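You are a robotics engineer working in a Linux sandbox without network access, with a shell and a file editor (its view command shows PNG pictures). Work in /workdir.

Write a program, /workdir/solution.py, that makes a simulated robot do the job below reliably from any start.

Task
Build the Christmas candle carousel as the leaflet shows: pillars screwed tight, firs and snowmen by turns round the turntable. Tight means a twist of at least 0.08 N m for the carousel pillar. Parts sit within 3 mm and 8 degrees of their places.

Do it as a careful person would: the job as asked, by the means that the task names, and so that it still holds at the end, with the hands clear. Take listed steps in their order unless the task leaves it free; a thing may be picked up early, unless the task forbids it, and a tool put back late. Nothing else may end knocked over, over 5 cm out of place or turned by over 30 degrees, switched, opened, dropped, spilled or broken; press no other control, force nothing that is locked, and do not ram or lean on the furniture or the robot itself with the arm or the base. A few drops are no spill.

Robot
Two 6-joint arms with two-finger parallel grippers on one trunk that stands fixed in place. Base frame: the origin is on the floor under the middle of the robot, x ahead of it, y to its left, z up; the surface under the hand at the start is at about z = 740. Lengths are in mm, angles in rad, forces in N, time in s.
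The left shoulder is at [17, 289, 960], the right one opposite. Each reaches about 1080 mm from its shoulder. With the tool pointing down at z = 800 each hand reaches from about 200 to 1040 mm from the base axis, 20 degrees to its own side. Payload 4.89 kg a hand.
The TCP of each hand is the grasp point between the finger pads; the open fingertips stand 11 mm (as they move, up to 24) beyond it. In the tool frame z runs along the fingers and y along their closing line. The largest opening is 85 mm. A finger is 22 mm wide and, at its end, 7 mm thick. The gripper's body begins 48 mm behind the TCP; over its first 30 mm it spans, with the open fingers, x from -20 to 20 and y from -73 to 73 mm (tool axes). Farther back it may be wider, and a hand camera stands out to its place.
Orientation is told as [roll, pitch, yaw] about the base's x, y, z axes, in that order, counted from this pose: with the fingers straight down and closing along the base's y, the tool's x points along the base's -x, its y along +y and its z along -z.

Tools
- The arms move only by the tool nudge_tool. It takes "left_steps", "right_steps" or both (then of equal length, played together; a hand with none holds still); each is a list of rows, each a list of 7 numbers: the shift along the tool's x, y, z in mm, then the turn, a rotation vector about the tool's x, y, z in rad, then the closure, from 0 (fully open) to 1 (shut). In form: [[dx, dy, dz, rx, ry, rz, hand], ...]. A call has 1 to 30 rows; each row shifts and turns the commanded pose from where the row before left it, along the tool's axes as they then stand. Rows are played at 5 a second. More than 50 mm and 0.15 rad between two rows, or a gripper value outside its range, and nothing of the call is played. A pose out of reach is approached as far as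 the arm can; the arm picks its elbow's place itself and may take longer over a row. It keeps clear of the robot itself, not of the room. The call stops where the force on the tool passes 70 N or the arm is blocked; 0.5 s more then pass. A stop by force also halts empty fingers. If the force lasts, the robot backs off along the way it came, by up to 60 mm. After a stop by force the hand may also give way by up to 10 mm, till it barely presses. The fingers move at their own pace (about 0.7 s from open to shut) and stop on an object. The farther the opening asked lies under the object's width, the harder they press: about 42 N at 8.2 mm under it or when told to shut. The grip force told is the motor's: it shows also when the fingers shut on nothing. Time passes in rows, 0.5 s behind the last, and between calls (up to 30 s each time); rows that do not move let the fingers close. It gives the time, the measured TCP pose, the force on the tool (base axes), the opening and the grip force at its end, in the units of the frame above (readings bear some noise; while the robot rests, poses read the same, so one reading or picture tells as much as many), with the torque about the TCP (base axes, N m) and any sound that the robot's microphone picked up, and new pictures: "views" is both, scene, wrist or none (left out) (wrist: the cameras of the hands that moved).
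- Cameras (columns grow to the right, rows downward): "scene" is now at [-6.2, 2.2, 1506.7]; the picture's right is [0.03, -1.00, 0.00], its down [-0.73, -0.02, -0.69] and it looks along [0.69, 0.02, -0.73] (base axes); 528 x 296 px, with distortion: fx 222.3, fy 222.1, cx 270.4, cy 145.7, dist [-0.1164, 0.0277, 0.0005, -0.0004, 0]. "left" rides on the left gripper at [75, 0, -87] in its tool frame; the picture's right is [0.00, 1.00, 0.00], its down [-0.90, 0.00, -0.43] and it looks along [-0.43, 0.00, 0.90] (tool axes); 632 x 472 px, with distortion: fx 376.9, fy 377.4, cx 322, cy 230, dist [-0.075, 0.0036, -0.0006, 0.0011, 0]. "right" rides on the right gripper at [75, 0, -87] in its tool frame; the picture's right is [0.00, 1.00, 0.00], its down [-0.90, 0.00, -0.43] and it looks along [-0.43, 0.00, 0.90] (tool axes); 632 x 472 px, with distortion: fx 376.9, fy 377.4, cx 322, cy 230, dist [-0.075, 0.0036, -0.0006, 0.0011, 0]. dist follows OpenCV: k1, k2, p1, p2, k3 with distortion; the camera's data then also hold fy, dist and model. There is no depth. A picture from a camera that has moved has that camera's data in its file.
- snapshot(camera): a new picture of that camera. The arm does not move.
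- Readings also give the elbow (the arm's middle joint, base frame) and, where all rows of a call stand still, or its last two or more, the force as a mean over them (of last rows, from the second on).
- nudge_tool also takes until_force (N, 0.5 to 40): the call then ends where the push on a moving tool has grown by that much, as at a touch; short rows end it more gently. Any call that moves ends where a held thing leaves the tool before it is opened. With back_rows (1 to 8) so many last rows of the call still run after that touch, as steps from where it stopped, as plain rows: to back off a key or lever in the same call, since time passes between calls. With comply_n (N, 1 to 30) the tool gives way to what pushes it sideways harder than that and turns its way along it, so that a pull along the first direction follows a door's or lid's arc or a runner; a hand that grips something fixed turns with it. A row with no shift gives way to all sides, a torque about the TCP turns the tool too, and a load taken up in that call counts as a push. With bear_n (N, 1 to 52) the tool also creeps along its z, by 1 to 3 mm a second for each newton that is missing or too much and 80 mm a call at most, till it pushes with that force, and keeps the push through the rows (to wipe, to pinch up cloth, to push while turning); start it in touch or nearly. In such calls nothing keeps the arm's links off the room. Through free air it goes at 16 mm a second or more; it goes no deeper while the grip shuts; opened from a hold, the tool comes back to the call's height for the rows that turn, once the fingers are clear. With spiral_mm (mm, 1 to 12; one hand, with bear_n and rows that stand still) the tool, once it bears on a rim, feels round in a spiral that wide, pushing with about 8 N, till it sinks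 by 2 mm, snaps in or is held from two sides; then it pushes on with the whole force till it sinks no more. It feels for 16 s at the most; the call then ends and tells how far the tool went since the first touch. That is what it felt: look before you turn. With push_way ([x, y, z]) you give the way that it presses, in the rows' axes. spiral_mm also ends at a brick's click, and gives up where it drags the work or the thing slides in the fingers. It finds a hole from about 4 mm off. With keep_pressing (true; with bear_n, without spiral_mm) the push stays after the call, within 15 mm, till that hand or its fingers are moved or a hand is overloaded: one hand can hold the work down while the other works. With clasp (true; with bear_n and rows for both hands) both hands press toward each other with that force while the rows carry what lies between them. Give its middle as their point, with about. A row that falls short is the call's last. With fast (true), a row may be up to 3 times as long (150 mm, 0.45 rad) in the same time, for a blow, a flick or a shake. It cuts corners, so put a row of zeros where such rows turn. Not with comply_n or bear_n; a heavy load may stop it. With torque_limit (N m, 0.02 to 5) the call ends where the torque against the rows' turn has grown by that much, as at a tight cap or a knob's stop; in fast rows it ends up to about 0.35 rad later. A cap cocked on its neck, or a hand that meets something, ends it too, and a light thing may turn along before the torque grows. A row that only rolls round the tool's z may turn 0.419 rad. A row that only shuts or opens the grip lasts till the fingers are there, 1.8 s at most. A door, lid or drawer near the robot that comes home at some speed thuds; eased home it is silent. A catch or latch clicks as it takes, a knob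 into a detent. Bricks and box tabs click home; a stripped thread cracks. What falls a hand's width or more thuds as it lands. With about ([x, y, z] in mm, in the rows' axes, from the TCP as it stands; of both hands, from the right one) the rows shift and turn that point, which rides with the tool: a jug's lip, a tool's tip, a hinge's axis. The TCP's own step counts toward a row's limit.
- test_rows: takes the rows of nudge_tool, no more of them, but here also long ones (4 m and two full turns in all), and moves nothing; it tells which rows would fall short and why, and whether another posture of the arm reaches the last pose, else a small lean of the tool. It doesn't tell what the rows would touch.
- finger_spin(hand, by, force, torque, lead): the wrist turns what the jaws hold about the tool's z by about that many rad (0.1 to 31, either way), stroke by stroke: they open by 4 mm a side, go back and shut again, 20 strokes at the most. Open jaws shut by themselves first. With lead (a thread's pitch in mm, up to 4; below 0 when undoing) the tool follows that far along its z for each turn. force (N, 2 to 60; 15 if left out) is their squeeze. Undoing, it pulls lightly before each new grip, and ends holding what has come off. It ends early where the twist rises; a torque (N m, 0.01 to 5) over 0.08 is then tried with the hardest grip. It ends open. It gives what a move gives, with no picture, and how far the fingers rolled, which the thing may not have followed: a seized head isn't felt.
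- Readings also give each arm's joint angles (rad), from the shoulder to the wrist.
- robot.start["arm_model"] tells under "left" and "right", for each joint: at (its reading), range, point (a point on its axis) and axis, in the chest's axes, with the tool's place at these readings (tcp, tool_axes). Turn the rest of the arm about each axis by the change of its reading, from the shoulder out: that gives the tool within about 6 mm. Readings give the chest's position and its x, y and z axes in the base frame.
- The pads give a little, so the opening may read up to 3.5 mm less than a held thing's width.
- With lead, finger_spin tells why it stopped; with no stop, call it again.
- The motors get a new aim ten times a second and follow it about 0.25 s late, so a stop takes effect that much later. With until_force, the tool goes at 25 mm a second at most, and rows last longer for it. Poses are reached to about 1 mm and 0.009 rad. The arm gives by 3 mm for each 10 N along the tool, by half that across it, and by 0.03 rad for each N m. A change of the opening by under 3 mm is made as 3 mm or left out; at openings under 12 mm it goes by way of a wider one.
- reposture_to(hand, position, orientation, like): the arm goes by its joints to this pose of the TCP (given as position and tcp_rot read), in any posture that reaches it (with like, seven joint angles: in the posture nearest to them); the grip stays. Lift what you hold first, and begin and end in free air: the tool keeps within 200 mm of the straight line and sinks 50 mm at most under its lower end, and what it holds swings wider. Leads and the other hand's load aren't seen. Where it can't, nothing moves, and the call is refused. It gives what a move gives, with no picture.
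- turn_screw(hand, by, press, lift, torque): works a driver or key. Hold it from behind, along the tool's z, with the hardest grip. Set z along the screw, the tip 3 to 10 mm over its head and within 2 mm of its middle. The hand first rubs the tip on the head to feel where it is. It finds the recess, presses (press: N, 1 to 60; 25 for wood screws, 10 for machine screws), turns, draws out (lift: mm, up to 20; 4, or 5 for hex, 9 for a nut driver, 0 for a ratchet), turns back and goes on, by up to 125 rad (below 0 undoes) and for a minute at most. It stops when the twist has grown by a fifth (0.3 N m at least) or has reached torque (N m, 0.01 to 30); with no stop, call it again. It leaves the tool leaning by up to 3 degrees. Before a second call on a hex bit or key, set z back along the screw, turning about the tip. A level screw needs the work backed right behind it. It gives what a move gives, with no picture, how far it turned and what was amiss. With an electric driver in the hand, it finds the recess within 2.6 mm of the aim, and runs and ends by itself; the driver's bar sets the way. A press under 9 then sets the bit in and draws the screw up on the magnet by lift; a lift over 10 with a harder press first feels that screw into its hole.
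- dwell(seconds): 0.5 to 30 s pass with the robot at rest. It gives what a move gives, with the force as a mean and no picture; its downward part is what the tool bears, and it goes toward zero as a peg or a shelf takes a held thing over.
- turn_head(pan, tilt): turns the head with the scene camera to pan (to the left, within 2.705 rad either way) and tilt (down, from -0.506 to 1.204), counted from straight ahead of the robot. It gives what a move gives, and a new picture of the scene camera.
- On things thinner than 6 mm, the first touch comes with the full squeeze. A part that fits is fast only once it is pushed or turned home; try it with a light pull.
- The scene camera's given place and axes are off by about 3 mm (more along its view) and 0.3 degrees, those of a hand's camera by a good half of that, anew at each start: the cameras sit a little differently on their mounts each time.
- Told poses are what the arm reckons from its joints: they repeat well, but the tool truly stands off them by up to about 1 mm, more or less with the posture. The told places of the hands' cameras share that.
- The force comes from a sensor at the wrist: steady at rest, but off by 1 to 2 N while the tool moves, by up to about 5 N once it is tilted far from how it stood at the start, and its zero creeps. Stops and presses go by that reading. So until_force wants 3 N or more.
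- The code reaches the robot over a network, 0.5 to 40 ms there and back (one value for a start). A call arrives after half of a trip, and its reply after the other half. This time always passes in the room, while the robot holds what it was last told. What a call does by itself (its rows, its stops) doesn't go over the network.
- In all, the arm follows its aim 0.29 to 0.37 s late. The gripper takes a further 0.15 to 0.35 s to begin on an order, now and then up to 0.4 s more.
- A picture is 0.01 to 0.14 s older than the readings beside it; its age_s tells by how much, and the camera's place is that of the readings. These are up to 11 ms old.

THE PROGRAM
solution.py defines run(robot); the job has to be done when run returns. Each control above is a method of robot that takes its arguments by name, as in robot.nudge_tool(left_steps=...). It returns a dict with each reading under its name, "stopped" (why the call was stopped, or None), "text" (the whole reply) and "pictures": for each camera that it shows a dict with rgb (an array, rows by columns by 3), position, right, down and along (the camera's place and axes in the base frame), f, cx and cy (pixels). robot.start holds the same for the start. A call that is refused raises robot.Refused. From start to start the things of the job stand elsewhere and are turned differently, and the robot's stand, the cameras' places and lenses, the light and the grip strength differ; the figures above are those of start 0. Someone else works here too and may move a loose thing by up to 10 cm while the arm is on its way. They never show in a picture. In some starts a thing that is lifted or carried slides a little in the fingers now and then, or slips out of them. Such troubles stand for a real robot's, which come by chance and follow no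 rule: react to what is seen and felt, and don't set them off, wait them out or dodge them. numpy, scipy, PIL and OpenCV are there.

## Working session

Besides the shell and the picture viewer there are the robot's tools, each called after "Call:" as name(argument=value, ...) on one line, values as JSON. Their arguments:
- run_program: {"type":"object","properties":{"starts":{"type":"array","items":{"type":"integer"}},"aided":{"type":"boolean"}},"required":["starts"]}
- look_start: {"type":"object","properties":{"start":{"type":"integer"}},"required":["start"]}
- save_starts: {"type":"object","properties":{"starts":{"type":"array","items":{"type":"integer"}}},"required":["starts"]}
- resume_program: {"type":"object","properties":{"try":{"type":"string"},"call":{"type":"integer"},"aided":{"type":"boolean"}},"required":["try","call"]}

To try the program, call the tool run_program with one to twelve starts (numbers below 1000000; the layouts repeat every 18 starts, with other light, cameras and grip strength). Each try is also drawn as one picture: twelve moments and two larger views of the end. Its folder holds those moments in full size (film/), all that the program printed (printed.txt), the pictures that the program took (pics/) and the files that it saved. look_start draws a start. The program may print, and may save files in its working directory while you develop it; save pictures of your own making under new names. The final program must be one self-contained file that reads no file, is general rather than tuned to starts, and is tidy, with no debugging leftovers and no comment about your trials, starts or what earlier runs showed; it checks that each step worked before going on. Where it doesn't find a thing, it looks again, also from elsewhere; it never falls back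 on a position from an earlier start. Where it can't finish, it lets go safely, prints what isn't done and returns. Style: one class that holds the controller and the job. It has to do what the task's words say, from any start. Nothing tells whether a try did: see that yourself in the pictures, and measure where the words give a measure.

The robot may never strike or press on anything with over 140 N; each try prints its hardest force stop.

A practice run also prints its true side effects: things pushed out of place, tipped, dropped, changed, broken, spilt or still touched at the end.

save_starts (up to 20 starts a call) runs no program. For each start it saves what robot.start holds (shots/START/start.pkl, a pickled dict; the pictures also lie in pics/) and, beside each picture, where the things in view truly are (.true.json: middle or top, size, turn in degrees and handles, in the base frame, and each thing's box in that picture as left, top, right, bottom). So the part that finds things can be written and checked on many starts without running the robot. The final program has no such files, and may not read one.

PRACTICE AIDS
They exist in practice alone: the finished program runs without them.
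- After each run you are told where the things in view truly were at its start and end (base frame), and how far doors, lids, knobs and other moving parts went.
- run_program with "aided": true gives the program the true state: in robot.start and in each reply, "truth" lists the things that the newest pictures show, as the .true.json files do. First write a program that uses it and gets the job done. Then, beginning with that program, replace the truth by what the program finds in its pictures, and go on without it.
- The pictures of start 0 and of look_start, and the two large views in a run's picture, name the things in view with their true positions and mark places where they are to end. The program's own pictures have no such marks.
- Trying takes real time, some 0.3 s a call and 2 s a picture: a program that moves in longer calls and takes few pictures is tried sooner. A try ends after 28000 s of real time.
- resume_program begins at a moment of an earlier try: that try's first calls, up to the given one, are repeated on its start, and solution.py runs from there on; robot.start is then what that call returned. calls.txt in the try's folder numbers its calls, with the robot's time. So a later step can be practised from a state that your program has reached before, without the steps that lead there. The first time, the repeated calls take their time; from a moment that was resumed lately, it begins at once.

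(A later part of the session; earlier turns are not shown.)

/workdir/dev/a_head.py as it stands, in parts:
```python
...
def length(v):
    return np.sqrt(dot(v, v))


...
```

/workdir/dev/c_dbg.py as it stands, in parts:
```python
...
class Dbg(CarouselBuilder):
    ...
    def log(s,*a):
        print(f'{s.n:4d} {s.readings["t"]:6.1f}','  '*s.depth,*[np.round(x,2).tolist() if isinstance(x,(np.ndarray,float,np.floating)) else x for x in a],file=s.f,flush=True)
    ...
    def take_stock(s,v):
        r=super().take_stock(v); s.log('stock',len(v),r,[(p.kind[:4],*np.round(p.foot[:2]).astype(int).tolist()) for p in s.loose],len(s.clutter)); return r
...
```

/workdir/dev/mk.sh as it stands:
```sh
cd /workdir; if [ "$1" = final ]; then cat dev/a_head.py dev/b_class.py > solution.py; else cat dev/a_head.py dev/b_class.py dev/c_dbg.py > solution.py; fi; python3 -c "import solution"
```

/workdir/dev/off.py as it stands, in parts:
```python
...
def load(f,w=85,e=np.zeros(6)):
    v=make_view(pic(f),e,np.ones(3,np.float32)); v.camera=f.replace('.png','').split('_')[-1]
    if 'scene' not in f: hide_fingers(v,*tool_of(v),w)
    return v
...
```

```bash
cd /workdir && sed -n 340,670p dev/b_class.py
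```

```text
            kind, self.held = self.held.kind, None
            raise Setback('the %s slipped out' % kind)

    def carried(self):
        """The held part, in the room's frame."""
        position, axes = self.tool(self.held.hand)
        return Bag(kind=self.held.kind, foot=position + axes @ self.held.foot, axes=axes @ self.held.axes)

    def note_carried(self, hand, part):
        position, axes = self.tool(hand)
        self.held = Bag(kind=part.kind, hand=hand, foot=(part.foot - position) @ axes, axes=axes.T @ part.axes)

    def grip_pose(self, part, yaw, tilt, offset=0):
        spec = PARTS[part.kind]
        if part.kind == 'bridge':
            yaw += wrap(yaw_of(part) - yaw, np.pi)
        return hand_poses(part.foot + spec.grip * UP - offset * heading(yaw), spec.reach * UP, yaw, tilt)[0]

    def close_in(self, hand, part, yaw, tilt, offset=0):
        """Looks at the part from just above, then brings the open fingers round it."""
        spec = PARTS[part.kind]
        above = max(RINGS[part.kind][-1, 0, 2] + 16, 70) - spec.grip + 26 - spec.reach
        self.set_opening(hand, spec.width + 13)
        self.travel(hand, raised(self.grip_pose(part, yaw, tilt, offset), above))
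        if not self.sight(self.look(hand), part):
            raise Setback('the %s is not where it was seen' % part.kind)
        pose = self.grip_pose(part, yaw, tilt, offset)
        self.follow(hand, [raised(pose, above)])
        if not self.follow(hand, [pose], 5, until_force=9):
            self.lift(hand, 30)
            raise Setback('the fingers met something at the ' + part.kind)
        self.settle(hand, pose[:3], np.zeros(3))

    def squeeze(self, hand, part):
        self.set_opening(hand, 0)
        if abs(self.readings[hand + '_width'] - PARTS[part.kind].width) > 2.5:
            self.set_opening(hand, PARTS[part.kind].width + 13)
            raise Setback('the fingers did not close on the ' + part.kind)

    def take(self, part, plan):
        self.close_in(plan.hand, part, plan.take[3], plan.tilt, plan.offset)
        self.squeeze(plan.hand, part)
        self.loose = [other for other in self.loose if other is not part]
        self.note_carried(plan.hand, part)
        self.held.foot[1] = 0
        self.follow(plan.hand, [raised(self.pose(plan.hand), 15), raised(self.pose(plan.hand), 35)], 15)
        self.sight_carried(self.look(plan.hand))

    def sight_carried(self, view):
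        """Corrects how the held part sits in the fingers."""
        part, (position, axes) = self.carried(), self.tool(self.held.hand)
        side, none = axes[:, 1], np.zeros(3)
        ahead = np.cross(side, UP)
        freedom = [np.r_[1.5 * ahead, none], np.r_[0.5 * side, none], np.r_[none, 0.004 * side], np.r_[none, 0.005 * ahead]]
        seen = fit_outline([view], part, freedom, (6, 4, 2.5), position + PARTS[part.kind].reach * axes[:, 2])
        if part.kind == 'turntable':
            seen.foot = fit_sockets(view, seen, 2, 0.1).foot
        if seen.support > 0.15:
            self.note_carried(self.held.hand, seen)

    def carrying_pose(self, foot, yaw):
        """The pose that holds the held part upright with its foot there."""
        up = self.held.axes[:, 2]
        return hand_poses(foot, self.held.foot, yaw, np.arctan2(-up[0], -up[2]))[0]

    def let_go(self):
        """Opens the fingers, draws the hand up and gives the part as it was left."""
        part, hand = self.carried(), self.held.hand
        self.held = None
        self.set_opening(hand, PARTS[part.kind].width + 9)
        self.withdraw(hand, part)
        return part

    def withdraw(self, hand, part):
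        spec = PARTS[part.kind]
        self.follow(hand, [raised(self.pose(hand), RINGS[part.kind][-1, 0, 2] - spec.grip + 42 - spec.reach)], 15)

    def set_down(self, spot, yaw):
        hand = self.held.hand
        self.travel(hand, self.carrying_pose(spot + 25 * UP, yaw))
        self.sight_carried(self.look(hand))
        self.follow(hand, [self.carrying_pose(spot + 8 * UP, yaw)], 10, until_force=5)
        self.lift(hand, -14, 1.5, until_force=4)
        part = self.let_go()
        part.foot[2], part.axes = TABLE, turn(yaw_of(part) * UP)
        self.loose.append(part)

    def stage(self, part, goal, drop):
        """Stands the part on a free spot from which some grip leads on to the goal."""
        spots = self.room[length(self.room - (self.base.foot - [150, 0, 0])).argsort()]
        balls = self.obstacles(part)
        for _ in range(12):
            if not len(spots):
                break
            between = Bag(kind=part.kind, foot=spots[0], axes=part.axes)
            spots = spots[length(spots - spots[0]) > 50]
            own = balls_of(between)
            if (spatial.distance.cdist(own[:, :2], balls[:, :2]) - own[:, 3:] - balls[:, 3]).min() < 22:
                continue
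            plan = self.plan(between, goal, drop) and self.plan(part, between, 5)
            if plan:
                self.take(part, plan)
                self.set_down(between.foot, plan.put[3])
                return
        raise Setback('no grip leads the %s to its place' % part.kind)

    # ---- Mounting

    def seat_of(self, kind, place):
        return Bag(kind=kind, foot=placed(place.host, place.offset), axes=self.base.axes)

    def aim(self, place, yaw, height, miss=(0, 0, 0)):
        """The foot's point at this height over the table and over its place, and the yaw to hold it at."""
        point = np.r_[placed(place.host, place.offset)[:2], self.base.foot[2] + height] + miss
        if self.held.kind == 'bridge':
            yaw = self.pose(self.held.hand)[3] + wrap(yaw_of(self.base) - yaw_of(self.carried()), np.pi)
        return point, yaw

    def sight_place(self, place):
        view = self.look(self.held.hand)
        if not self.sight_base(view):
            raise Setback('the base is not where it was seen')
        if place.host.kind == 'turntable':
            self.sight_turntable(view, place.host, 0.35)
        self.sight_carried(view)

    def sight_turntable(self, view, turntable, swing):
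        seen = fit_sockets(view, turntable, 1, swing)
        if seen.support < 0.03:
            raise Setback("the turntable's sockets are not to be seen")
        turntable.foot, turntable.axes = seen.foot, seen.axes
        for part in self.mounted:
            if part.place.host is turntable:
                part.foot = placed(turntable, part.place.offset)

    def sink(self, hand, spec):
        """Lowers the held part till it bears on something; gives its foot's height over the table."""
        def height():
            return self.carried().foot[2] - self.base.foot[2]

        stages = [(spec.entry - 3, 0.8), (171, 4), (163, 0.8)] if self.held.kind == 'bridge' else []
        for end, step in stages + [(spec.seat - 3, 1 if height() - spec.seat < 25 else 1.5)]:
            if height() > end + 0.5 and not self.lift(hand, end - height(), step, until_force=4):
                break
        return height()

    def insert(self, place, yaw):
        """Lowers the held part into its place; where it catches, lifts it a little and tries beside that spot."""
        hand, spec = self.held.hand, PARTS[self.held.kind]
        self.travel(hand, self.carrying_pose(placed(place.host, place.offset) + (spec.entry - spec.seat + 20) * UP, yaw))
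        misses = [np.zeros(3)] * 2 + [*circle(0.9, 4), *circle(1.7, 8)]
        for attempt, miss in enumerate(misses):
            for _ in range(3 if attempt < 2 else 1):
                if attempt < 2:
                    self.sight_place(place)
                point, yaw = self.aim(place, yaw, spec.entry + 4, miss)
                correction = length((point - self.carried().foot)[:2])
                self.follow(hand, [self.carrying_pose(point, yaw)], 8)
                if correction < 2.5:
                    break
            self.settle(hand, point, self.held.foot)
            height = self.sink(hand, spec)
            if spec.seat + 2.5 < height < spec.entry - 2.5:
                self.lift(hand, spec.seat - 2 - height, 1, until_force=8)
                height = self.carried().foot[2] - self.base.foot[2]
            if height < spec.seat + 2.5:
                return
            self.lift(hand, spec.entry + 4 - height, 8)
        raise Setback('the %s does not go into its place' % self.held.kind)

    def mount_part(self, kind, place):
        """Takes the loose part of this kind that is easiest to get and mounts it."""
        spec = PARTS[kind]
        goal, drop = self.seat_of(kind, place), spec.entry - spec.seat
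        for _ in range(2):
            parts = sorted((part for part in self.loose if part.kind == kind), key=lambda part: length(part.foot - goal.foot))
            for part in parts:
                plan = self.plan(part, goal, drop)
                if plan:
                    self.take(part, plan)
                    self.insert(place, plan.put[3])
                    part = self.let_go()
                    part.place, part.foot, part.axes = place, placed(place.host, place.offset), turn(yaw_of(part) * UP)
                    self.mounted.append(part)
                    shown = showing(self.look(plan.hand), part)
                    return part
            self.stage(parts[0], goal, drop)
        raise Setback('no grip leads the %s to its place' % kind)

    def twist(self, sweep, spec, angle, pace, **options):
        """Turns the hand clockwise about the upright line through its grip; gives how far it went."""
        before, count = self.pose(sweep.hand)[3], int(np.ceil(abs(angle) / pace))
        step = np.r_[0, 0, 0, np.array([np.sin(sweep.tilt), 0, np.cos(sweep.tilt)]) * angle / count]
        if sweep.tilt:
            options['about'] = [0, 0, spec.reach]
        whole = self.play(sweep.hand, [step] * count, **options)
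        return before - self.pose(sweep.hand)[3], whole

    def torque(self, hand):
        self.readings = self.robot.dwell(seconds=0.5)
        return self.readings[hand + '_ft_torque'][2]

    def screw_tight(self, pillar):
        """Screws a pillar down its stud, stroke by stroke, till it takes a firm twist."""
        spec, sweep = PARTS['pillar'], self.plan_sweep(pillar, 5.4)
        hand, pace, turned = sweep.hand, 0.14 if sweep.tilt else 0.4, pillar.place.turned
        self.close_in(hand, pillar, sweep.high, sweep.tilt)
        while turned < THREAD + 8:
            self.squeeze(hand, pillar)
            quick = min(sweep.high - sweep.low, THREAD - 1.3 - turned)
            if quick > 0.05:
                went, whole = self.twist(sweep, spec, quick, pace, torque_limit=0.2)
                turned += went
            left = self.pose(hand)[3] - sweep.low
            twist = 0
            if left > 0.3:
                self.lift(hand, -2.5, 1.5)
                went, whole = self.twist(sweep, spec, left, 0.07, torque_limit=0.17)
                turned += went
                twist = self.torque(hand)
            self.set_opening(hand, spec.width + 11)
            pillar.place.turned = turned
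            pillar.place.offset[2] = spec.seat - min(turned, THREAD) / (2 * np.pi)
            pillar.foot[2] = TABLE + pillar.place.offset[2]
            if twist and twist - self.torque(hand) > TIGHT and turned > THREAD - 3:
                self.withdraw(hand, pillar)
                return
            self.twist(sweep, spec, self.pose(hand)[3] - sweep.high, pace)
            self.follow(hand, [self.grip_pose(pillar, sweep.high, sweep.tilt)])
        self.withdraw(hand, pillar)
        raise Setback('the pillar does not take hold on its stud')

    def find_base_again(self, hand):
        """Looks at the whole base from close by, after it may have turned."""
        self.set_opening(hand, WIDEST)
        views = self.look_from(hand, self.base.foot + 31 * UP, 310, -0.45 * SIDE[hand], 0.1)
        if views:
            self.move_base(self.orient_base(views, self.base))
        if not views or not self.sight_base(views[0]):
            raise Setback('the base is not where it was seen')

    def loading_side(self, turntable):
        """The heading from the turntable's middle at which figures are best put into it."""
        figures = np.mean([part.foot for part in self.loose if part.kind in ('fir', 'snowman')], axis=0)
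        options = []
        for hand, side in product(SIDE, yaw_of(self.base) + np.array([-1, 1]) * np.pi / 2):
            goal = Bag(kind='fir', foot=turntable.foot + SOCKET * heading(side) + 5 * UP, axes=np.eye(3))
            worth = self.grip_options(hand, goal, 0.4, 0, 33, (0, 12, 40, 80), 12)[1].max()
            options.append((worth + 3 * SIDE[hand] * np.sign(figures[1] - turntable.foot[1]), side))
        return max(options)[1]

    def present(self, turntable, place, side):
        """Turns the turntable by its rod till the socket lies on that side."""
        spec = PARTS['turntable']

        def owing():
            return wrap(yaw_of(turntable) + np.arctan2(place.offset[1], place.offset[0]) - side)

        for _ in range(5):
            if abs(owing()) < 0.15:
                return
            sweep = self.plan_sweep(turntable, abs(owing()) + 0.05)
            start, end = (sweep.high, sweep.low) if owing() > 0 else (sweep.low, sweep.high)
            self.close_in(sweep.hand, turntable, start, sweep.tilt)
            self.squeeze(sweep.hand, turntable)
            went, _ = self.twist(sweep, spec, np.clip(owing(), -abs(end - start), abs(end - start)), 0.13)
            self.play(sweep.hand, [np.zeros(6)] * 2)
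            self.set_opening(sweep.hand, spec.width + 11)
            self.withdraw(sweep.hand, turntable)
            turntable.axes = turn(-went * UP) @ turntable.axes
            self.sight_turntable(self.look(sweep.hand), turntable, 0.7)
        raise Setback('the turntable does not stay as it is turned')

    # ---- The job

    def persist(self, step, *arguments):
        """Does a step; after a setback it frees the hands, looks over the table and tries again."""
        for attempt in range(5):
            try:
                if attempt:
                    self.free_hands()
                    self.survey()
                return step(*arguments)
            except Setback as setback:
                print('Setback:', setback)
                trouble = setback
        raise trouble

    def free_hands(self):
        if self.held:
            hand, part = self.held.hand, self.carried()
            spot = self.room[length(self.room - part.foot).argmin()]
            self.set_down(spot, self.pose(hand)[3])

    def place_on(self, host, offset, kind):
        return Bag(host=host, offset=offset + (PARTS[kind].seat - (0 if host is self.base else 21)) * UP, turned=0.0)

    def build(self):
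        for hand in SIDE:
            self.park(hand)
        self.find_table()
        self.survey()
        base = self.base
        studs = sorted((STUD * heading(angle) for angle in (0.0, np.pi)), key=lambda offset: -placed(base, offset)[0])
        for stud in studs:
            pillar = self.persist(self.mount_part, 'pillar', self.place_on(base, stud, 'pillar'))
            self.persist(self.screw_tight, pillar)
            self.persist(self.find_base_again, max(SIDE, key=lambda hand: -abs(self.pose(hand)[1] - base.foot[1])))
        turntable = self.persist(self.mount_part, 'turntable', self.place_on(base, np.zeros(3), 'turntable'))
        side = self.loading_side(turntable)
        first = np.round((side - yaw_of(turntable)) / (np.pi / 2))
        for number, kind in enumerate(('snowman', 'fir') * 2):
            place = self.place_on(turntable, SOCKET * heading((first + number) * np.pi / 2), kind)
            self.persist(self.present, turntable, place, side)
            self.persist(self.mount_part, kind, place)
        for cup in sorted(circle(CUP, 8)[1::2], key=lambda offset: -placed(base, offset)[0]):
            self.persist(self.mount_part, 'candle', self.place_on(base, cup, 'candle'))
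        self.persist(self.mount_part, 'bridge', self.place_on(base, np.zeros(3), 'bridge'))
        for stud in studs:
            self.persist(self.mount_part, 'finial', self.place_on(base, stud, 'finial'))
        self.persist(self.mount_part, 'fan', self.place_on(base, np.zeros(3), 'fan'))
        for hand in SIDE:
            self.park(hand)


def run(robot):
    CarouselBuilder(robot).build()
```

```bash
cd /workdir && cat dev/c_dbg.py dev/off.py dev/plantest.py dev/mo.py; ls runs; ls shots 2>/dev/null
```

```text
import json, time, traceback
class Dbg(CarouselBuilder):
    def __init__(s,robot):
        super().__init__(robot); s.f=open('log.txt','w'); s.depth=0; s.truth=[]; s.n=0
        class P:
            def __getattr__(_,name):
                fn=getattr(robot,name)
                if name in('start','Refused'): return fn
                def call(**k):
                    o=fn(**k); s.n+=1
                    if o.get('truth') and name=='snapshot': s.truth=o['truth']
                    extra=[l for l in o['text'].split('\n') if not l.startswith(('t:','left_','right_','chest','head','left joints','right joints')) and name!='snapshot' and l and 'changed by as much' not in l]
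                    if extra: s.log('!!',name,str(extra)[:300])
                    return o
                return call
        s.robot=P()
    def log(s,*a):
        print(f'{s.n:4d} {s.readings["t"]:6.1f}','  '*s.depth,*[np.round(x,2).tolist() if isinstance(x,(np.ndarray,float,np.floating)) else x for x in a],file=s.f,flush=True)
    def true(s,p):
        T=[t for t in s.truth if p.kind in t['name']]
        if not T: return ''
        mid=placed(p,RINGS[p.kind][-1,0,2]/2*UP); t=min(T,key=lambda t:length(np.array(t['centre'])-mid))
        return f"true d{np.round(np.array(t['centre'])-mid,1).tolist()} z{t['foot_top_z'][0]} tilt{t['tilt']} yaw{t['yaw']}"
    def sight(s,v,p):
        a=p.foot.copy(); ok=super().sight(v,p); s.log('sight',p.kind,ok,p.foot,'moved',p.foot-a,LAST,s.true(p)); return ok
    def sight_base(s,v):
        a=s.base.foot.copy(); y=yaw_of(s.base); ok=super().sight_base(v); s.log('base',ok,s.base.foot,np.degrees(yaw_of(s.base)),'moved',s.base.foot-a,np.degrees(yaw_of(s.base)-y),LAST); return ok
    def sight_carried(s,v,*k):
        a=s.held.foot.copy(); r=super().sight_carried(v,*k); s.log('held',s.held.kind,'d',s.held.foot-a,'up',np.round(s.held.axes[:,2],3).tolist(),'w',s.readings[s.held.hand+'_width'],LAST,s.true(s.carried())); return r
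    def sight_turntable(s,v,t,sw):
        a=t.foot.copy(); y=yaw_of(t); super().sight_turntable(v,t,sw); s.log('sockets',t.foot-a,np.degrees(wrap(yaw_of(t)-y)),np.degrees(yaw_of(t)),LAST,s.true(t))
    def settle(s,h,point,it):
        n=s.n; super().settle(h,point,it); p,A=s.tool(h); s.log('settle',s.n-n,point-p-A@it)
    def sink(s,h,spec):
        r=super().sink(h,spec); s.log('sink',s.held.kind,r,'seat',spec.seat,'entry',spec.entry,s.readings[h+'_force']); return r
    def twist(s,sw,spec,angle,pace,**k):
        r=super().twist(sw,spec,angle,pace,**k)
        if angle>0: s.log('twist',angle,np.array(r,float),s.readings[sw.hand+'_force'],s.readings[sw.hand+'_ft_torque'])
        return r
    def torque(s,h):
        r=super().torque(h); s.log('torque',r,s.readings[h+'_force']); return r
    def plan(s,*a):
        t=time.time(); r=super().plan(*a); s.log('plan',a[0].kind,a[0].foot,r and (r.hand,r.tilt,r.offset,round(r.worth,1),np.round([r.take[3],r.put[3]],2).tolist()),time.time()-t); return r
    def plan_sweep(s,*a):
        r=super().plan_sweep(*a); s.log('sweep',r.hand,r.tilt,r.low,r.high); return r
    def take_stock(s,v):
        r=super().take_stock(v); s.log('stock',len(v),r,[(p.kind[:4],*np.round(p.foot[:2]).astype(int).tolist()) for p in s.loose],len(s.clutter)); return r
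    def calibrate(s,h):
        r=super().calibrate(h); s.log('calib',h,s.mount[h][:3],s.mount[h][3:]*1e3,s.base.foot,LAST); return r
    def persist(s,step,*a):
        def wrapped(*a):
            s.log('STEP',step.__name__,a[0] if a and isinstance(a[0],str) else ''); s.depth+=1
            try: return step(*a)
            except Setback as e: s.log('SETBACK',e); raise
            finally: s.depth-=1
        return super().persist(wrapped,*a)
LAST={}
def spy(name):
    fn=globals()[name]
    def g(*a,**k):
        r=fn(*a,**k); LAST.clear() if name!='fit_sockets' else 0; LAST[name[4:7]]=round(float(r.support),2); return r
    globals()[name]=g
for n in('fit_outline','fit_cups','fit_sockets'): spy(n)
def run(robot):
    b=Dbg(robot)
    try: b.build()
    except Exception as e:
        b.log('FAILED',traceback.format_exc()[-900:]); print('FAILED',repr(e))
    b.log('END')
import json,glob,cv2,numpy as np,sys,time
exec(open('/workdir/dev/a_head.py').read()+open('/workdir/dev/b_class.py').read())
np.set_printoptions(precision=2,suppress=True,linewidth=160)
def pic(f):
    f=f.replace('.png',''); d=json.load(open(f+'.json')); d['rgb']=cv2.imread(f+'.png')[...,::-1].copy(); return d
COL={'table':(90,50,20),'red':(0,0,255),'green':(0,220,0),'white':(255,255,255),'brown':(20,70,140),'wood':(120,200,230),'brass':(0,255,255)}
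def classes(v):
    im=np.zeros(v.rgb.shape,np.uint8)
    for k,c in COL.items(): im[v.masks[k]>.5]=c
    return im
def sheet(ims,cols,f,sc=1):
    ims=[cv2.resize(i,None,fx=sc,fy=sc,interpolation=cv2.INTER_AREA if sc<1 else cv2.INTER_CUBIC) for i in ims]
    H=max(i.shape[0] for i in ims); W=max(i.shape[1] for i in ims)
    ims=[np.pad(i,((0,H-i.shape[0]),(0,W-i.shape[1]),(0,0))) for i in ims]
    while len(ims)%cols: ims.append(np.zeros_like(ims[0]))
    cv2.imwrite(f,np.vstack([np.hstack(ims[i:i+cols]) for i in range(0,len(ims),cols)]))
def tool_of(v):
    Rc=np.array([[0,1,0],[-.90,0,-.43],[-.43,0,.90]]).T; u,_,vt=np.linalg.svd(Rc); A=v.told_R@(u@vt).T
    return v.told_p-A@np.array([75.7,-.6,-87.2]),A
def load(f,w=85,e=np.zeros(6)):
    v=make_view(pic(f),e,np.ones(3,np.float32)); v.camera=f.replace('.png','').split('_')[-1]
    if 'scene' not in f: hide_fingers(v,*tool_of(v),w)
    return v
def thing_of(t,z=0):
    k=[k for k in PARTS if k in t['name']][0]
    return Bag(kind=k,foot=np.r_[t['centre'][:2],t['foot_top_z'][0]+z],axes=turn(UP*np.radians(t['yaw'])))
def overlay(v,r,size=40):
    uv=project(v,placed(r,outline(v,r)[0])); c=((uv.min(0)+uv.max(0))/2).astype(int); size=max(size,int((uv.max(0)-uv.min(0)).max()/2+20)); k=280/size
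    M=np.array([[k,0,-(c[0]-size)*k],[0,k,-(c[1]-size)*k]],float)
    im=cv2.warpAffine(np.clip(255*(v.rgb/255)**.7,0,255).astype(np.uint8)[...,::-1].copy(),M,(560,560),flags=cv2.INTER_CUBIC)
    for q in uv: cv2.circle(im,tuple(np.round(M@np.r_[q,1]).astype(int).tolist()),1,(255,0,255),-1)
    return im[::-1,::-1].copy()
def stub():
    st={'t':0}
    for h,s in SIDE.items(): st.update({h+'_position':[480,500*s,1080],h+'_tcp_rot':[0,0,0],h+'_width':85})
    return CarouselBuilder(Bag(start=st))
exec(open('/workdir/dev/off.py').read())
import pickle
for s in map(int,sys.argv[1:]):
    d=f'/workdir/runs/011_start{s}/'; J=json.load(open(d+'log.json')); fs=[f for f in sorted(glob.glob(d+'pics/*.png')) if '000_' not in f]
    b=stub(); g=table_grid((250,-200),(900,200)); b.front=g[np.flatnonzero(bare_table([load(fs[-1])],g).mean(1)>.5)[0],0,0]
    t0=time.time(); miss=b.take_stock([load(f) for f in fs[:-1]]); T=[thing_of(t) for t in J['truth']]
    print('==',s,b.front,miss,'err',max(min(length((p.foot-t.foot)[:2]) for t in T if t.kind==p.kind) for p in b.loose+[b.base]).round(1),np.degrees(wrap(yaw_of(b.base)-yaw_of(T[0]),np.pi)).round(1),len(b.clutter),len(b.room),round(time.time()-t0,1))
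    base=b.base; out=[]
    def mount(kind,place):
        goal=b.seat_of(kind,place); sp=PARTS[kind]; drop=sp.entry-sp.seat; t0=time.time()
        for part in sorted((p for p in b.loose if p.kind==kind),key=lambda p:length(p.foot-goal.foot)):
            pl=b.plan(part,goal,drop)
            if pl: break
        b.loose=[p for p in b.loose if p is not part]; r=''
        if pl:
            A=hand_axes(pl.take[3],pl.take[4]); held=Bag(kind=kind,foot=(part.foot-pl.take[:3])@A,axes=A.T@part.axes)
            st=b.route(pl.hand,within_reach(pl.hand,raised(pl.take,35))[0],within_reach(pl.hand,raised(pl.put,drop+20))[0],sp.width,balls_of(held)); r='NOROUTE' if st is None else f'h{st[1][2]-pl.take[2]:.0f}'+'v'*(len(st)-4)
        out.append(f"{kind[:4]}:"+(f"{pl.hand[0]}{pl.tilt},{pl.worth:.0f},{r}" if pl else 'NONE')+f"({time.time()-t0:.0f}s)")
        goal.place=place; b.mounted.append(goal); return goal
    studs=sorted((STUD*heading(a) for a in (0.,np.pi)),key=lambda o:-placed(base,o)[0])
    for st in studs:
        p=mount('pillar',b.place_on(base,st,'pillar')); w=b.plan_sweep(p,5.4); out.append(f'[{w.hand[0]}{w.tilt},{w.high-w.low:.1f}]'); p.foot[2]-=4
    tt=mount('turntable',b.place_on(base,np.zeros(3),'turntable')); side=b.loading_side(tt); w=b.plan_sweep(tt,1.62); out.append(f'[{w.hand[0]}{w.tilt},{w.high-w.low:.1f}] side{np.degrees(wrap(side)):.0f}')
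    for n,k in enumerate(('snowman','fir')*2):
        tt.axes=turn((side-n*np.pi/2)*UP)
        for p in b.mounted: p.foot=placed(p.place.host,p.place.offset)
        mount(k,b.place_on(tt,SOCKET*heading(n*np.pi/2),k))
    for c in sorted(circle(CUP,8)[1::2],key=lambda o:-placed(base,o)[0]): mount('candle',b.place_on(base,c,'candle'))
    mount('bridge',b.place_on(base,np.zeros(3),'bridge'))
    for st in studs: mount('finial',b.place_on(base,st,'finial'))
    mount('fan',b.place_on(base,np.zeros(3),'fan')); print(' '.join(out),flush=True)
import sys, numpy as np, cv2
# usage: mo.py out cols scale rot files...
out=sys.argv[1]; cols=int(sys.argv[2]); sc=float(sys.argv[3]); rot=int(sys.argv[4])
ims=[]
for f in sys.argv[5:]:
    im=cv2.imread(f)
    if rot: im=im[::-1,::-1].copy()
    if im.shape[:2]!=(472,632):
        c=np.zeros((472,632,3),np.uint8); k=min(632/im.shape[1],472/im.shape[0]); im=cv2.resize(im,None,fx=k,fy=k); c[:im.shape[0],:im.shape[1]]=im[:472,:632]; im=c
    im=cv2.resize(im,None,fx=sc,fy=sc,interpolation=cv2.INTER_CUBIC if sc>1 else cv2.INTER_AREA)
    cv2.putText(im,f.split('/')[-1][:-4],(5,20),0,.6,(0,255,255),2)
    ims.append(im)
while len(ims)%cols: ims.append(np.zeros_like(ims[0]))
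cv2.imwrite(out,np.vstack([np.hstack(ims[i:i+cols]) for i in range(0,len(ims),cols)]))
002_start0
003_start0
004_start0
005_start0
006_start0
007_start0
008_start0
009_start0
010_start0
011_start18
011_start19
011_start20
011_start21
011_start22
011_start23
011_start26
011_start27
011_start35
0
1
10
11
12
13
14
15
16
17
2
3
4
5
6
7
8
9
```

```bash
cd /workdir && python3 - <<'E'
s=open('dev/c_dbg.py').read()
s=s.replace("""                    if o.get('truth') and name=='snapshot': s.truth=o['truth']
""","""                    if o.get('truth') and name=='snapshot':
                        s.truth=o['truth']
                        for t in s.truth: s.all[t['name']]=t
                    if name=='snapshot':
                        s.npic+=1; print(json.dumps(dict(n=s.n,pic=s.npic,cam=k['camera'],w=s.readings.get(k['camera']+'_width'),held=s.held and s.held.kind,truth=o.get('truth'))),file=s.g,flush=True)
""")
s=s.replace("s.truth=[]; s.n=0","s.truth=[]; s.n=0; s.all={}; s.npic=0; s.g=open('pics.jsonl','w')")
s=s.replace("""        r=super().take_stock(v); s.log('stock',len(v),r,[(p.kind[:4],*np.round(p.foot[:2]).astype(int).tolist()) for p in s.loose],len(s.clutter)); return r""",
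"""        r=super().take_stock(v)
        def err(p): return int(min([length(np.array(t['centre'][:2])-p.foot[:2]) for t in s.all.values() if p.kind in t['name']],default=-1))
        s.log('stock',len(v),r,' '.join(f'{p.kind[:4]}({p.foot[0]:.0f},{p.foot[1]:.0f})e{err(p)}' for p in s.loose),len(s.clutter)); return r""")
open('dev/c_dbg.py','w').write(s)
E
sh dev/mk.sh; python3 -c "
import json
J=json.load(open('runs/011_start19/log.json'))
for t in J['truth']: print(t['name'],t['centre'])
"
```

```text
carousel base [821.0, 32.0, 755.0]
finial [681.0, 85.0, 754.0]
finial [854.0, 223.0, 754.0]
carousel turntable [898.0, -163.0, 835.0]
wooden fir [665.0, -53.0, 768.0]
wooden snowman [676.0, 164.0, 767.0]
wooden fir [846.0, -262.0, 768.0]
wooden snowman [668.0, 11.0, 767.0]
carousel bridge [572.0, 28.0, 746.0]
fan wheel [655.0, 409.0, 760.0]
short candle [745.0, -168.0, 771.0]
short candle [586.0, -142.0, 775.0]
short candle [696.0, -101.0, 771.0]
short candle [595.0, -282.0, 771.0]
carousel pillar [798.0, 177.0, 814.0]
carousel pillar [722.0, 252.0, 814.0]
```

Call:
run_program(starts=[0,19,22,23], aided=true)

```text
start 0: the program ran to its end; ended at 1519 s after 1245 calls; force stops 0; side effects: none; picture: runs/012_start0/film.png
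truly, at the start (base frame, mm): carousel base middle [713.0, -68.0, 755.0], turned -105.0 degrees; finial middle [849.0, 279.0, 754.0], turned -177.0 degrees; finial middle [870.0, -87.0, 754.0], turned 179.0 degrees; carousel turntable middle [820.0, -277.0, 835.0], turned 59.0 degrees; wooden fir middle [658.0, -225.0, 768.0], turned 178.0 degrees; wooden snowman middle [540.0, 68.0, 767.0], turned -154.0 degrees; wooden fir middle [639.0, -362.0, 768.0], turned -145.0 degrees; wooden snowman middle [665.0, -312.0, 767.0], turned -125.0 degrees; carousel bridge middle [560.0, -93.0, 746.0], turned -81.0 degrees; fan wheel middle [647.0, 215.0, 760.0], turned -32.0 degrees; short candle middle [612.0, -253.0, 771.0], turned 57.0 degrees; short candle middle [483.0, -312.0, 771.0], turned -29.0 degrees; short candle middle [545.0, -300.0, 775.0], turned -90.0 degrees; short candle middle [566.0, -406.0, 771.0], turned 83.0 degrees; carousel pillar middle [819.0, 122.0, 814.0], turned -89.0 degrees; carousel pillar middle [867.0, 177.0, 814.0], turned -54.0 degrees
truly, at the end (base frame, mm): carousel base middle [677.0, -46.0, 755.0], turned -144.0 degrees; finial middle [849.0, 279.0, 754.0], turned -177.0 degrees; finial middle [870.0, -87.0, 754.0], turned 179.0 degrees; carousel turntable middle [820.0, -277.0, 835.0], turned 59.0 degrees; wooden fir middle [658.0, -225.0, 768.0], turned 178.0 degrees; wooden snowman middle [540.0, 68.0, 767.0], turned -154.0 degrees; wooden fir middle [639.0, -362.0, 768.0], turned -145.0 degrees; wooden snowman middle [665.0, -312.0, 767.0], turned -125.0 degrees; carousel bridge middle [560.0, -93.0, 746.0], turned -81.0 degrees; fan wheel middle [647.0, 215.0, 760.0], turned -32.0 degrees; short candle middle [612.0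, -253.0, 771.0], turned 57.0 degrees; short candle middle [483.0, -312.0, 771.0], turned -29.0 degrees; short candle middle [545.0, -300.0, 775.0], turned -90.0 degrees; carousel pillar middle [730.0, -7.0, 833.0], turned -133.0 degrees; carousel pillar middle [867.0, 177.0, 814.0], turned -54.0 degrees; carousel leaflet middle [1029.0, -41.0, 873.0], turned -97.0 degrees
Setback: the pillar does not take hold on its stud
Setback: the pillar does not take hold on its stud
Setback: the pillar does not take hold on its stud
Setback: the pillar does not take hold on its stud
Setback: the pillar does not take hold on its stud
FAILED Setback('the pillar does not take hold on its stud')

start 19: the program ran to its end; ended at 1326 s after 1019 calls; force stops 0; side effects: none; picture: runs/012_start19/film.png
truly, at the start (base frame, mm): carousel base middle [821.0, 32.0, 755.0], turned -94.0 degrees; finial middle [681.0, 85.0, 754.0], turned 57.0 degrees; finial middle [854.0, 223.0, 754.0], turned -147.0 degrees; carousel turntable middle [898.0, -163.0, 835.0], turned -79.0 degrees; wooden fir middle [665.0, -53.0, 768.0], turned -138.0 degrees; wooden snowman middle [676.0, 164.0, 767.0], turned 75.0 degrees; wooden fir middle [846.0, -262.0, 768.0], turned 67.0 degrees; wooden snowman middle [668.0, 11.0, 767.0], turned -134.0 degrees; carousel bridge middle [572.0, 28.0, 746.0], turned -115.0 degrees; fan wheel middle [655.0, 409.0, 760.0], turned -15.0 degrees; short candle middle [745.0, -168.0, 771.0], turned -50.0 degrees; short candle middle [586.0, -142.0, 775.0], turned -101.0 degrees; short candle middle [696.0, -101.0, 771.0], turned -143.0 degrees; short candle middle [595.0, -282.0, 771.0], turned 49.0 degrees; carousel pillar middle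 [798.0, 177.0, 814.0], turned -73.0 degrees; carousel pillar middle [722.0, 252.0, 814.0], turned -83.0 degrees
truly, at the end (base frame, mm): carousel base middle [819.0, 33.0, 755.0], turned -95.0 degrees; finial middle [681.0, 85.0, 754.0], turned 57.0 degrees; finial middle [854.0, 223.0, 754.0], turned -147.0 degrees; carousel turntable middle [898.0, -163.0, 835.0], turned -79.0 degrees; wooden fir middle [665.0, -53.0, 768.0], turned -138.0 degrees; wooden snowman middle [676.0, 164.0, 767.0], turned 75.0 degrees; wooden fir middle [846.0, -262.0, 768.0], turned 67.0 degrees; wooden snowman middle [668.0, 11.0, 767.0], turned -134.0 degrees; carousel bridge middle [572.0, 28.0, 746.0], turned -115.0 degrees; fan wheel middle [655.0, 409.0, 760.0], turned -15.0 degrees; short candle middle [745.0, -168.0, 771.0], turned -50.0 degrees; short candle middle [586.0, -142.0, 775.0], turned -101.0 degrees; short candle middle [696.0, -101.0, 771.0], turned -143.0 degrees; short candle middle [595.0, -282.0, 771.0], turned 49.0 degrees; carousel pillar middle [825.0, 99.0, 833.0], turned -80.0 degrees; carousel pillar middle [722.0, 252.0, 814.0], turned -83.0 degrees
Setback: the pillar does not take hold on its stud
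Setback: the pillar does not take hold on its stud
Setback: the pillar does not take hold on its stud
Setback: the pillar does not take hold on its stud
Setback: the pillar does not take hold on its stud
FAILED Setback('the pillar does not take hold on its stud')

start 22: the program ran to its end; ended at 1426 s after 1133 calls; force stops 0; side effects: none; picture: runs/012_start22/film.png
truly, at the start (base frame, mm): carousel base middle [713.0, 71.0, 755.0], turned -92.0 degrees; finial middle [817.0, 379.0, 754.0], turned 46.0 degrees; finial middle [830.0, 227.0, 754.0], turned -148.0 degrees; carousel turntable middle [835.0, -167.0, 835.0], turned 176.0 degrees; wooden fir middle [802.0, -79.0, 768.0], turned -152.0 degrees; wooden snowman middle [850.0, -48.0, 767.0], turned 59.0 degrees; wooden fir middle [714.0, -327.0, 768.0], turned -7.0 degrees; wooden snowman middle [498.0, -340.0, 767.0], turned -155.0 degrees; carousel bridge middle [532.0, 68.0, 746.0], turned 60.0 degrees; fan wheel middle [643.0, 335.0, 760.0], turned -109.0 degrees; short candle middle [725.0, -126.0, 771.0], turned 86.0 degrees; short candle middle [497.0, -147.0, 771.0], turned 132.0 degrees; short candle middle [609.0, -269.0, 771.0], turned -70.0 degrees; short candle middle [621.0, -359.0, 771.0], turned -128.0 degrees; carousel pillar middle [859.0, 99.0, 814.0], turned -60.0 degrees; carousel pillar middle [842.0, 165.0, 814.0], turned -89.0 degrees
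truly, at the end (base frame, mm): carousel base middle [709.0, 72.0, 755.0], turned -94.0 degrees; finial middle [817.0, 379.0, 754.0], turned 46.0 degrees; finial middle [830.0, 227.0, 754.0], turned -148.0 degrees; carousel turntable middle [835.0, -167.0, 835.0], turned 176.0 degrees; wooden fir middle [802.0, -79.0, 768.0], turned -152.0 degrees; wooden snowman middle [850.0, -48.0, 767.0], turned 59.0 degrees; wooden fir middle [714.0, -327.0, 768.0], turned -7.0 degrees; carousel bridge middle [532.0, 68.0, 746.0], turned 60.0 degrees; fan wheel middle [643.0, 335.0, 760.0], turned -109.0 degrees; short candle middle [725.0, -126.0, 771.0], turned 86.0 degrees; short candle middle [497.0, -147.0, 771.0], turned 132.0 degrees; short candle middle [609.0, -269.0, 771.0], turned -70.0 degrees; carousel pillar middle [859.0, 99.0, 814.0], turned -60.0 degrees; carousel pillar middle [713.0, 138.0, 833.0], turned -87.0 degrees; carousel leaflet middle [1016.0, 80.0, 873.0], turned -88.0 degrees; card holder middle [545.0, -180.0, 749.0], turned -90.0 degrees
Setback: the pillar does not take hold on its stud
Setback: the pillar does not take hold on its stud
Setback: the pillar does not take hold on its stud
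Setback: the pillar does not take hold on its stud
Setback: the pillar does not take hold on its stud
FAILED Setback('the pillar does not take hold on its stud')

start 23: the program ran to its end; ended at 1318 s after 1040 calls; force stops 0; side effects: none; picture: runs/012_start23/film.png
truly, at the start (base frame, mm): carousel base middle [792.0, -11.0, 755.0], turned -89.0 degrees; finial middle [801.0, 118.0, 754.0], turned -178.0 degrees; finial middle [949.0, 168.0, 754.0], turned -151.0 degrees; carousel turntable middle [931.0, -189.0, 835.0], turned -130.0 degrees; wooden fir middle [765.0, -133.0, 768.0], turned -89.0 degrees; wooden snowman middle [716.0, -430.0, 767.0], turned -52.0 degrees; wooden fir middle [776.0, -401.0, 768.0], turned 59.0 degrees; wooden snowman middle [865.0, -297.0, 767.0], turned 9.0 degrees; carousel bridge middle [644.0, -17.0, 746.0], turned -78.0 degrees; fan wheel middle [770.0, 385.0, 760.0], turned 175.0 degrees; short candle middle [730.0, -291.0, 771.0], turned -150.0 degrees; short candle middle [708.0, -209.0, 771.0], turned -44.0 degrees; short candle middle [590.0, -219.0, 771.0], turned 111.0 degrees; short candle middle [786.0, -314.0, 771.0], turned -83.0 degrees; carousel pillar middle [825.0, 229.0, 814.0], turned -91.0 degrees; carousel pillar middle [878.0, 226.0, 814.0], turned -62.0 degrees
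truly, at the end (base frame, mm): carousel base middle [805.0, -13.0, 755.0], turned -97.0 degrees; finial middle [801.0, 118.0, 754.0], turned -178.0 degrees; finial middle [949.0, 168.0, 754.0], turned -151.0 degrees; carousel turntable middle [931.0, -189.0, 835.0], turned -130.0 degrees; wooden fir middle [765.0, -133.0, 768.0], turned -89.0 degrees; wooden snowman middle [865.0, -297.0, 767.0], turned 9.0 degrees; carousel bridge middle [644.0, -17.0, 746.0], turned -78.0 degrees; fan wheel middle [770.0, 385.0, 760.0], turned 175.0 degrees; short candle middle [730.0, -291.0, 771.0], turned -150.0 degrees; short candle middle [708.0, -209.0, 771.0], turned -44.0 degrees; short candle middle [590.0, -219.0, 771.0], turned 111.0 degrees; short candle middle [786.0, -314.0, 771.0], turned -83.0 degrees; carousel pillar middle [797.0, -78.0, 833.0], turned -111.0 degrees; carousel pillar middle [878.0, 226.0, 814.0], turned -62.0 degrees; card holder middle [645.0, -230.0, 749.0], turned -90.0 degrees; carousel leaflet middle [1127.0, -120.0, 873.0], turned -93.0 degrees
Setback: the pillar does not take hold on its stud
Setback: the pillar does not take hold on its stud
Setback: the pillar does not take hold on its stud
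Setback: the pillar does not take hold on its stud
Setback: the pillar does not take hold on its stud
FAILED Setback('the pillar does not take hold on its stud')
```

```bash
cd /workdir && head -90 runs/012_start0/log.txt | cut -c1-260
```

```text
  20   29.8  stock 8 [] fan(650,212)e3 turn(822,-278)e2 brid(560,-92)e0 pill(862,175)e4 pill(815,122)e75 cand(612,-255)e157 cand(562,-405)e3 cand(545,-302)e105 cand(482,-312)e125 fir(638,-362)e1 fir(658,-225)e138 snow(662,-315)e3 snow(538,68)e400 fini(848,278)
  26   44.5  calib right [-0.07, -0.32, 0.98] [0.68, -0.33, -0.22] [712.53, -69.06, 739.83] {'cup': 0.98}
  26   44.5  stock 11 [] fan(650,212)e3 turn(820,-278)e0 brid(560,-92)e0 pill(865,175)e2 pill(815,122)e75 cand(612,-255)e157 cand(562,-405)e3 cand(545,-302)e105 cand(482,-312)e125 fir(658,-225)e138 fir(638,-362)e1 snow(662,-312)e2 snow(538,70)e402 fini(848,278
  33   65.7  calib left [-0.09, -0.98, -4.16] [0.15, 0.56, 1.1] [712.73, -69.07, 740.28] {'cup': 0.99}
  33   65.7  stock 14 [] fan(650,212)e3 turn(820,-278)e0 brid(560,-92)e0 pill(865,175)e2 pill(818,122)e73 cand(610,-255)e157 cand(562,-405)e3 cand(545,-302)e105 cand(482,-312)e125 fir(658,-225)e138 fir(638,-365)e3 snow(662,-312)e2 snow(1152,-518)e529 fini(870,
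  33   65.7  STEP mount_part pillar
  33   65.7    plan pillar [817.5, 122.5, 740.0] ('left', 0, 0, np.float64(23.8), [-0.26, -0.39]) 0.06
  36   78.0    sight pillar True [818.06, 122.06, 740.0] moved [0.56, -0.44, 0.0] {'out': 0.87} true d[0.9, -0.1, -0.5] z740.0 tilt0 yaw-89.0
  43   87.9    settle 5 [0.36, 0.66, 0.2]
  46   91.0    held pillar d [-0.04, -0.17, -0.01] up [0.01, -0.005, -1.0] w 23.8 {'out': 0.81} true d[0.1, 0.1, -0.0] z775.0 tilt0 yaw-89.0
  48   93.6    base True [712.76, -68.9, 739.94] 74.75 moved [0.26, -0.9, -0.06] 0.84 {'cup': 0.81}
  48   93.6    held pillar d [0.27, 0.16, 0.0] up [0.008, -0.006, -1.0] w 23.8 {'out': 0.83} true d[1.0, 0.9, 0.5] z790.0 tilt0 yaw-96.0
  54  100.5    settle 5 [0.37, 0.84, 0.13]
  55  104.1    sink pillar 22.07 seat 22 entry 30 [-0.5, 0.5, 0.2]
  58  107.2  STEP screw_tight 
  58  107.2    sweep left 0 -3.1 2.3
  61  114.5    sight pillar True [728.99, -5.72, 761.94] moved [-1.13, -0.49, 0.0] {'out': 0.79} true d[1.0, 0.7, 0.6] z762.0 tilt0 yaw-97.0
  68  124.4    settle 5 [-0.31, -0.02, 0.34]
  70  129.1    twist 5.4 [5.4, 1.0] [-0.6, -0.4, 0.6] [0.03, -0.14, 0.02]
  75  140.8    twist 5.4 [5.39, 1.0] [-0.7, -0.2, 0.1] [0.08, -0.13, 0.01]
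  80  153.2    twist 5.4 [5.4, 1.0] [-1.0, -0.3, 0.2] [0.03, -0.17, 0.02]
  85  164.6    twist 5.4 [5.4, 1.0] [-0.6, -0.2, 0.2] [0.22, -0.2, 0.05]
  90  173.7    twist 2.24 [2.24, 1.0] [-0.3, 0.7, 0.3] [0.29, -0.27, 0.03]
  92  174.7    !! nudge_tool ['stopped in row 20 (left hand): the torque grew by the amount asked; the commanded pose is now the measured one']
  92  180.3    twist 3.15 [1.32, 0.0] [-0.1, -0.3, 0.5] [-0.09, -0.22, -0.12]
  93  181.3    torque -0.11 [-0.7, -1.0, 0.2]
  95  183.5    torque 0.02 [-1.2, 0.1, 0.0]
 100  189.3    !! nudge_tool ['stopped in row 2 (left hand): the torque grew by the amount asked; the commanded pose is now the measured one']
 100  190.2    twist 5.4 [0.03, 0.0] [-0.1, -0.3, 0.0] [0.0, -0.11, -0.13]
 101  191.2    torque -0.13 [-0.2, -0.6, -0.2]
 103  193.5    torque 0.01 [-0.5, 0.0, -0.1]
 108  197.9    !! nudge_tool ['stopped in row 3 (left hand): the torque grew by the amount asked; the commanded pose is now the measured one']
 108  199.0    twist 5.4 [0.07, 0.0] [-0.4, -0.6, 0.6] [0.02, -0.16, -0.12]
 109  200.0    torque -0.11 [-0.2, -0.4, 0.0]
 111  202.2    torque 0.04 [-0.5, -0.2, 0.0]
 116  206.4    !! nudge_tool ['stopped in row 3 (left hand): the torque grew by the amount asked; the commanded pose is now the measured one']
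 116  207.5    twist 5.4 [0.06, 0.0] [0.2, -0.4, 0.3] [-0.01, -0.1, -0.13]
 117  208.5    torque -0.13 [-0.4, -0.5, 0.1]
 119  210.7    torque 0.02 [-0.5, -0.2, 0.3]
 124  215.2    !! nudge_tool ['stopped in row 3 (left hand): the torque grew by the amount asked; the commanded pose is now the measured one']
 124  216.2    twist 5.4 [0.06, 0.0] [-0.2, -0.9, 0.1] [0.05, -0.22, -0.13]
 125  217.2    torque -0.02 [-0.6, -0.5, 0.0]
 127  219.4    torque 0.0 [-1.0, -0.6, 0.1]
 132  223.7    !! nudge_tool ['stopped in row 3 (left hand): the torque grew by the amount asked; the commanded pose is now the measured one']
 132  224.7    twist 5.4 [0.06, 0.0] [-0.7, -0.5, 0.2] [-0.11, -0.18, -0.13]
 133  225.7    torque -0.12 [-1.0, -1.1, 0.0]
 135  228.0    torque 0.03 [-0.8, 0.2, 0.0]
 140  232.4    !! nudge_tool ['stopped in row 3 (left hand): the torque grew by the amount asked; the commanded pose is now the measured one']
 140  233.4    twist 5.4 [0.05, 0.0] [-0.2, -0.6, 0.5] [-0.09, -0.15, -0.13]
 141  234.4    torque -0.14 [-0.4, -1.1, -0.2]
 143  236.9    torque 0.01 [-0.4, 0.2, -0.2]
 148  241.1    !! nudge_tool ['stopped in row 3 (left hand): the torque grew by the amount asked; the commanded pose is now the measured one']
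 148  242.1    twist 5.4 [0.07, 0.0] [-0.4, 0.2, 1.6] [0.07, -0.07, -0.11]
 149  243.1    torque -0.11 [-0.3, 0.2, 0.7]
 151  245.4    torque 0.04 [-0.9, -0.2, 0.5]
 156  249.6    !! nudge_tool ['stopped in row 3 (left hand): the torque grew by the amount asked; the commanded pose is now the measured one']
 156  250.7    twist 5.4 [0.08, 0.0] [-0.1, -0.4, 0.4] [-0.12, -0.17, -0.13]
 157  251.7    torque -0.14 [-0.6, -0.9, 0.3]
 159  253.9    torque 0.02 [-0.7, 0.3, 0.7]
 164  258.4    !! nudge_tool ['stopped in row 3 (left hand): the torque grew by the amount asked; the commanded pose is now the measured one']
 164  259.4    twist 5.4 [0.06, 0.0] [-0.9, -0.4, 0.3] [0.05, -0.14, -0.13]
 165  260.4    torque -0.12 [-0.8, -0.4, -0.2]
 167  262.6    torque 0.03 [-0.5, -0.3, -0.1]
 172  267.1    !! nudge_tool ['stopped in row 3 (left hand): the torque grew by the amount asked; the commanded pose is now the measured one']
 172  268.1    twist 5.4 [0.08, 0.0] [-1.5, -1.0, 0.5] [0.02, -0.17, -0.12]
 173  269.1    torque -0.12 [-1.5, -1.2, 0.0]
 175  271.6    torque 0.02 [-0.5, -0.6, 0.2]
 180  275.8    !! nudge_tool ['stopped in row 4 (left hand): the torque grew by the amount asked; the commanded pose is now the measured one']
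 180  276.9    twist 5.4 [0.1, 0.0] [-1.5, 0.0, 1.1] [-0.08, -0.07, -0.13]
 181  277.9    torque -0.12 [-1.7, -0.3, 0.8]
 183  280.2    torque 0.02 [-0.6, 0.2, 0.4]
 188  284.6    !! nudge_tool ['stopped in row 3 (left hand): the torque grew by the amount asked; the commanded pose is now the measured one']
 188  285.7    twist 5.4 [0.09, 0.0] [-1.1, -0.9, 1.3] [0.04, -0.08, -0.12]
 189  286.7    torque -0.11 [-1.2, -0.8, 0.4]
 191  289.0    torque 0.03 [-0.6, -0.2, 0.2]
 196  293.4    !! nudge_tool ['stopped in row 3 (left hand): the torque grew by the amount asked; the commanded pose is now the measured one']
 196  294.4    twist 5.4 [0.06, 0.0] [-1.0, -0.9, 0.6] [0.19, -0.14, -0.14]
 197  295.4    torque -0.13 [-0.8, -0.6, -0.3]
 199  297.9    torque 0.01 [-0.8, -0.5, -0.1]
 204  302.3    !! nudge_tool ['stopped in row 3 (left hand): the torque grew by the amount asked; the commanded pose is now the measured one']
 204  303.4    twist 5.4 [0.07, 0.0] [0.0, 0.2, 0.6] [-0.09, -0.1, -0.13]
 205  304.4    torque -0.13 [-0.2, 0.0, -0.1]
 207  306.7    torque 0.03 [-0.4, 0.3, -0.1]
 212  311.1    !! nudge_tool ['stopped in row 3 (left hand): the torque grew by the amount asked; the commanded pose is now the measured one']
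 212  312.1    twist 5.4 [0.07, 0.0] [-0.5, 0.4, 0.3] [-0.06, -0.18, -0.13]
 213  313.2    torque -0.12 [-0.7, 0.3, 0.1]
 215  315.4    torque 0.02 [-0.8, 0.2, 0.0]
 220  319.6    !! nudge_tool ['stopped in row 3 (left hand): the torque grew by the amount asked; the commanded pose is now the measured one']
 220  320.7    twist 5.4 [0.06, 0.0] [-0.5, -0.6, -0.2] [-0.04, -0.21, -0.13]
 221  321.7    torque -0.12 [-0.3, -0.6, -0.1]
```

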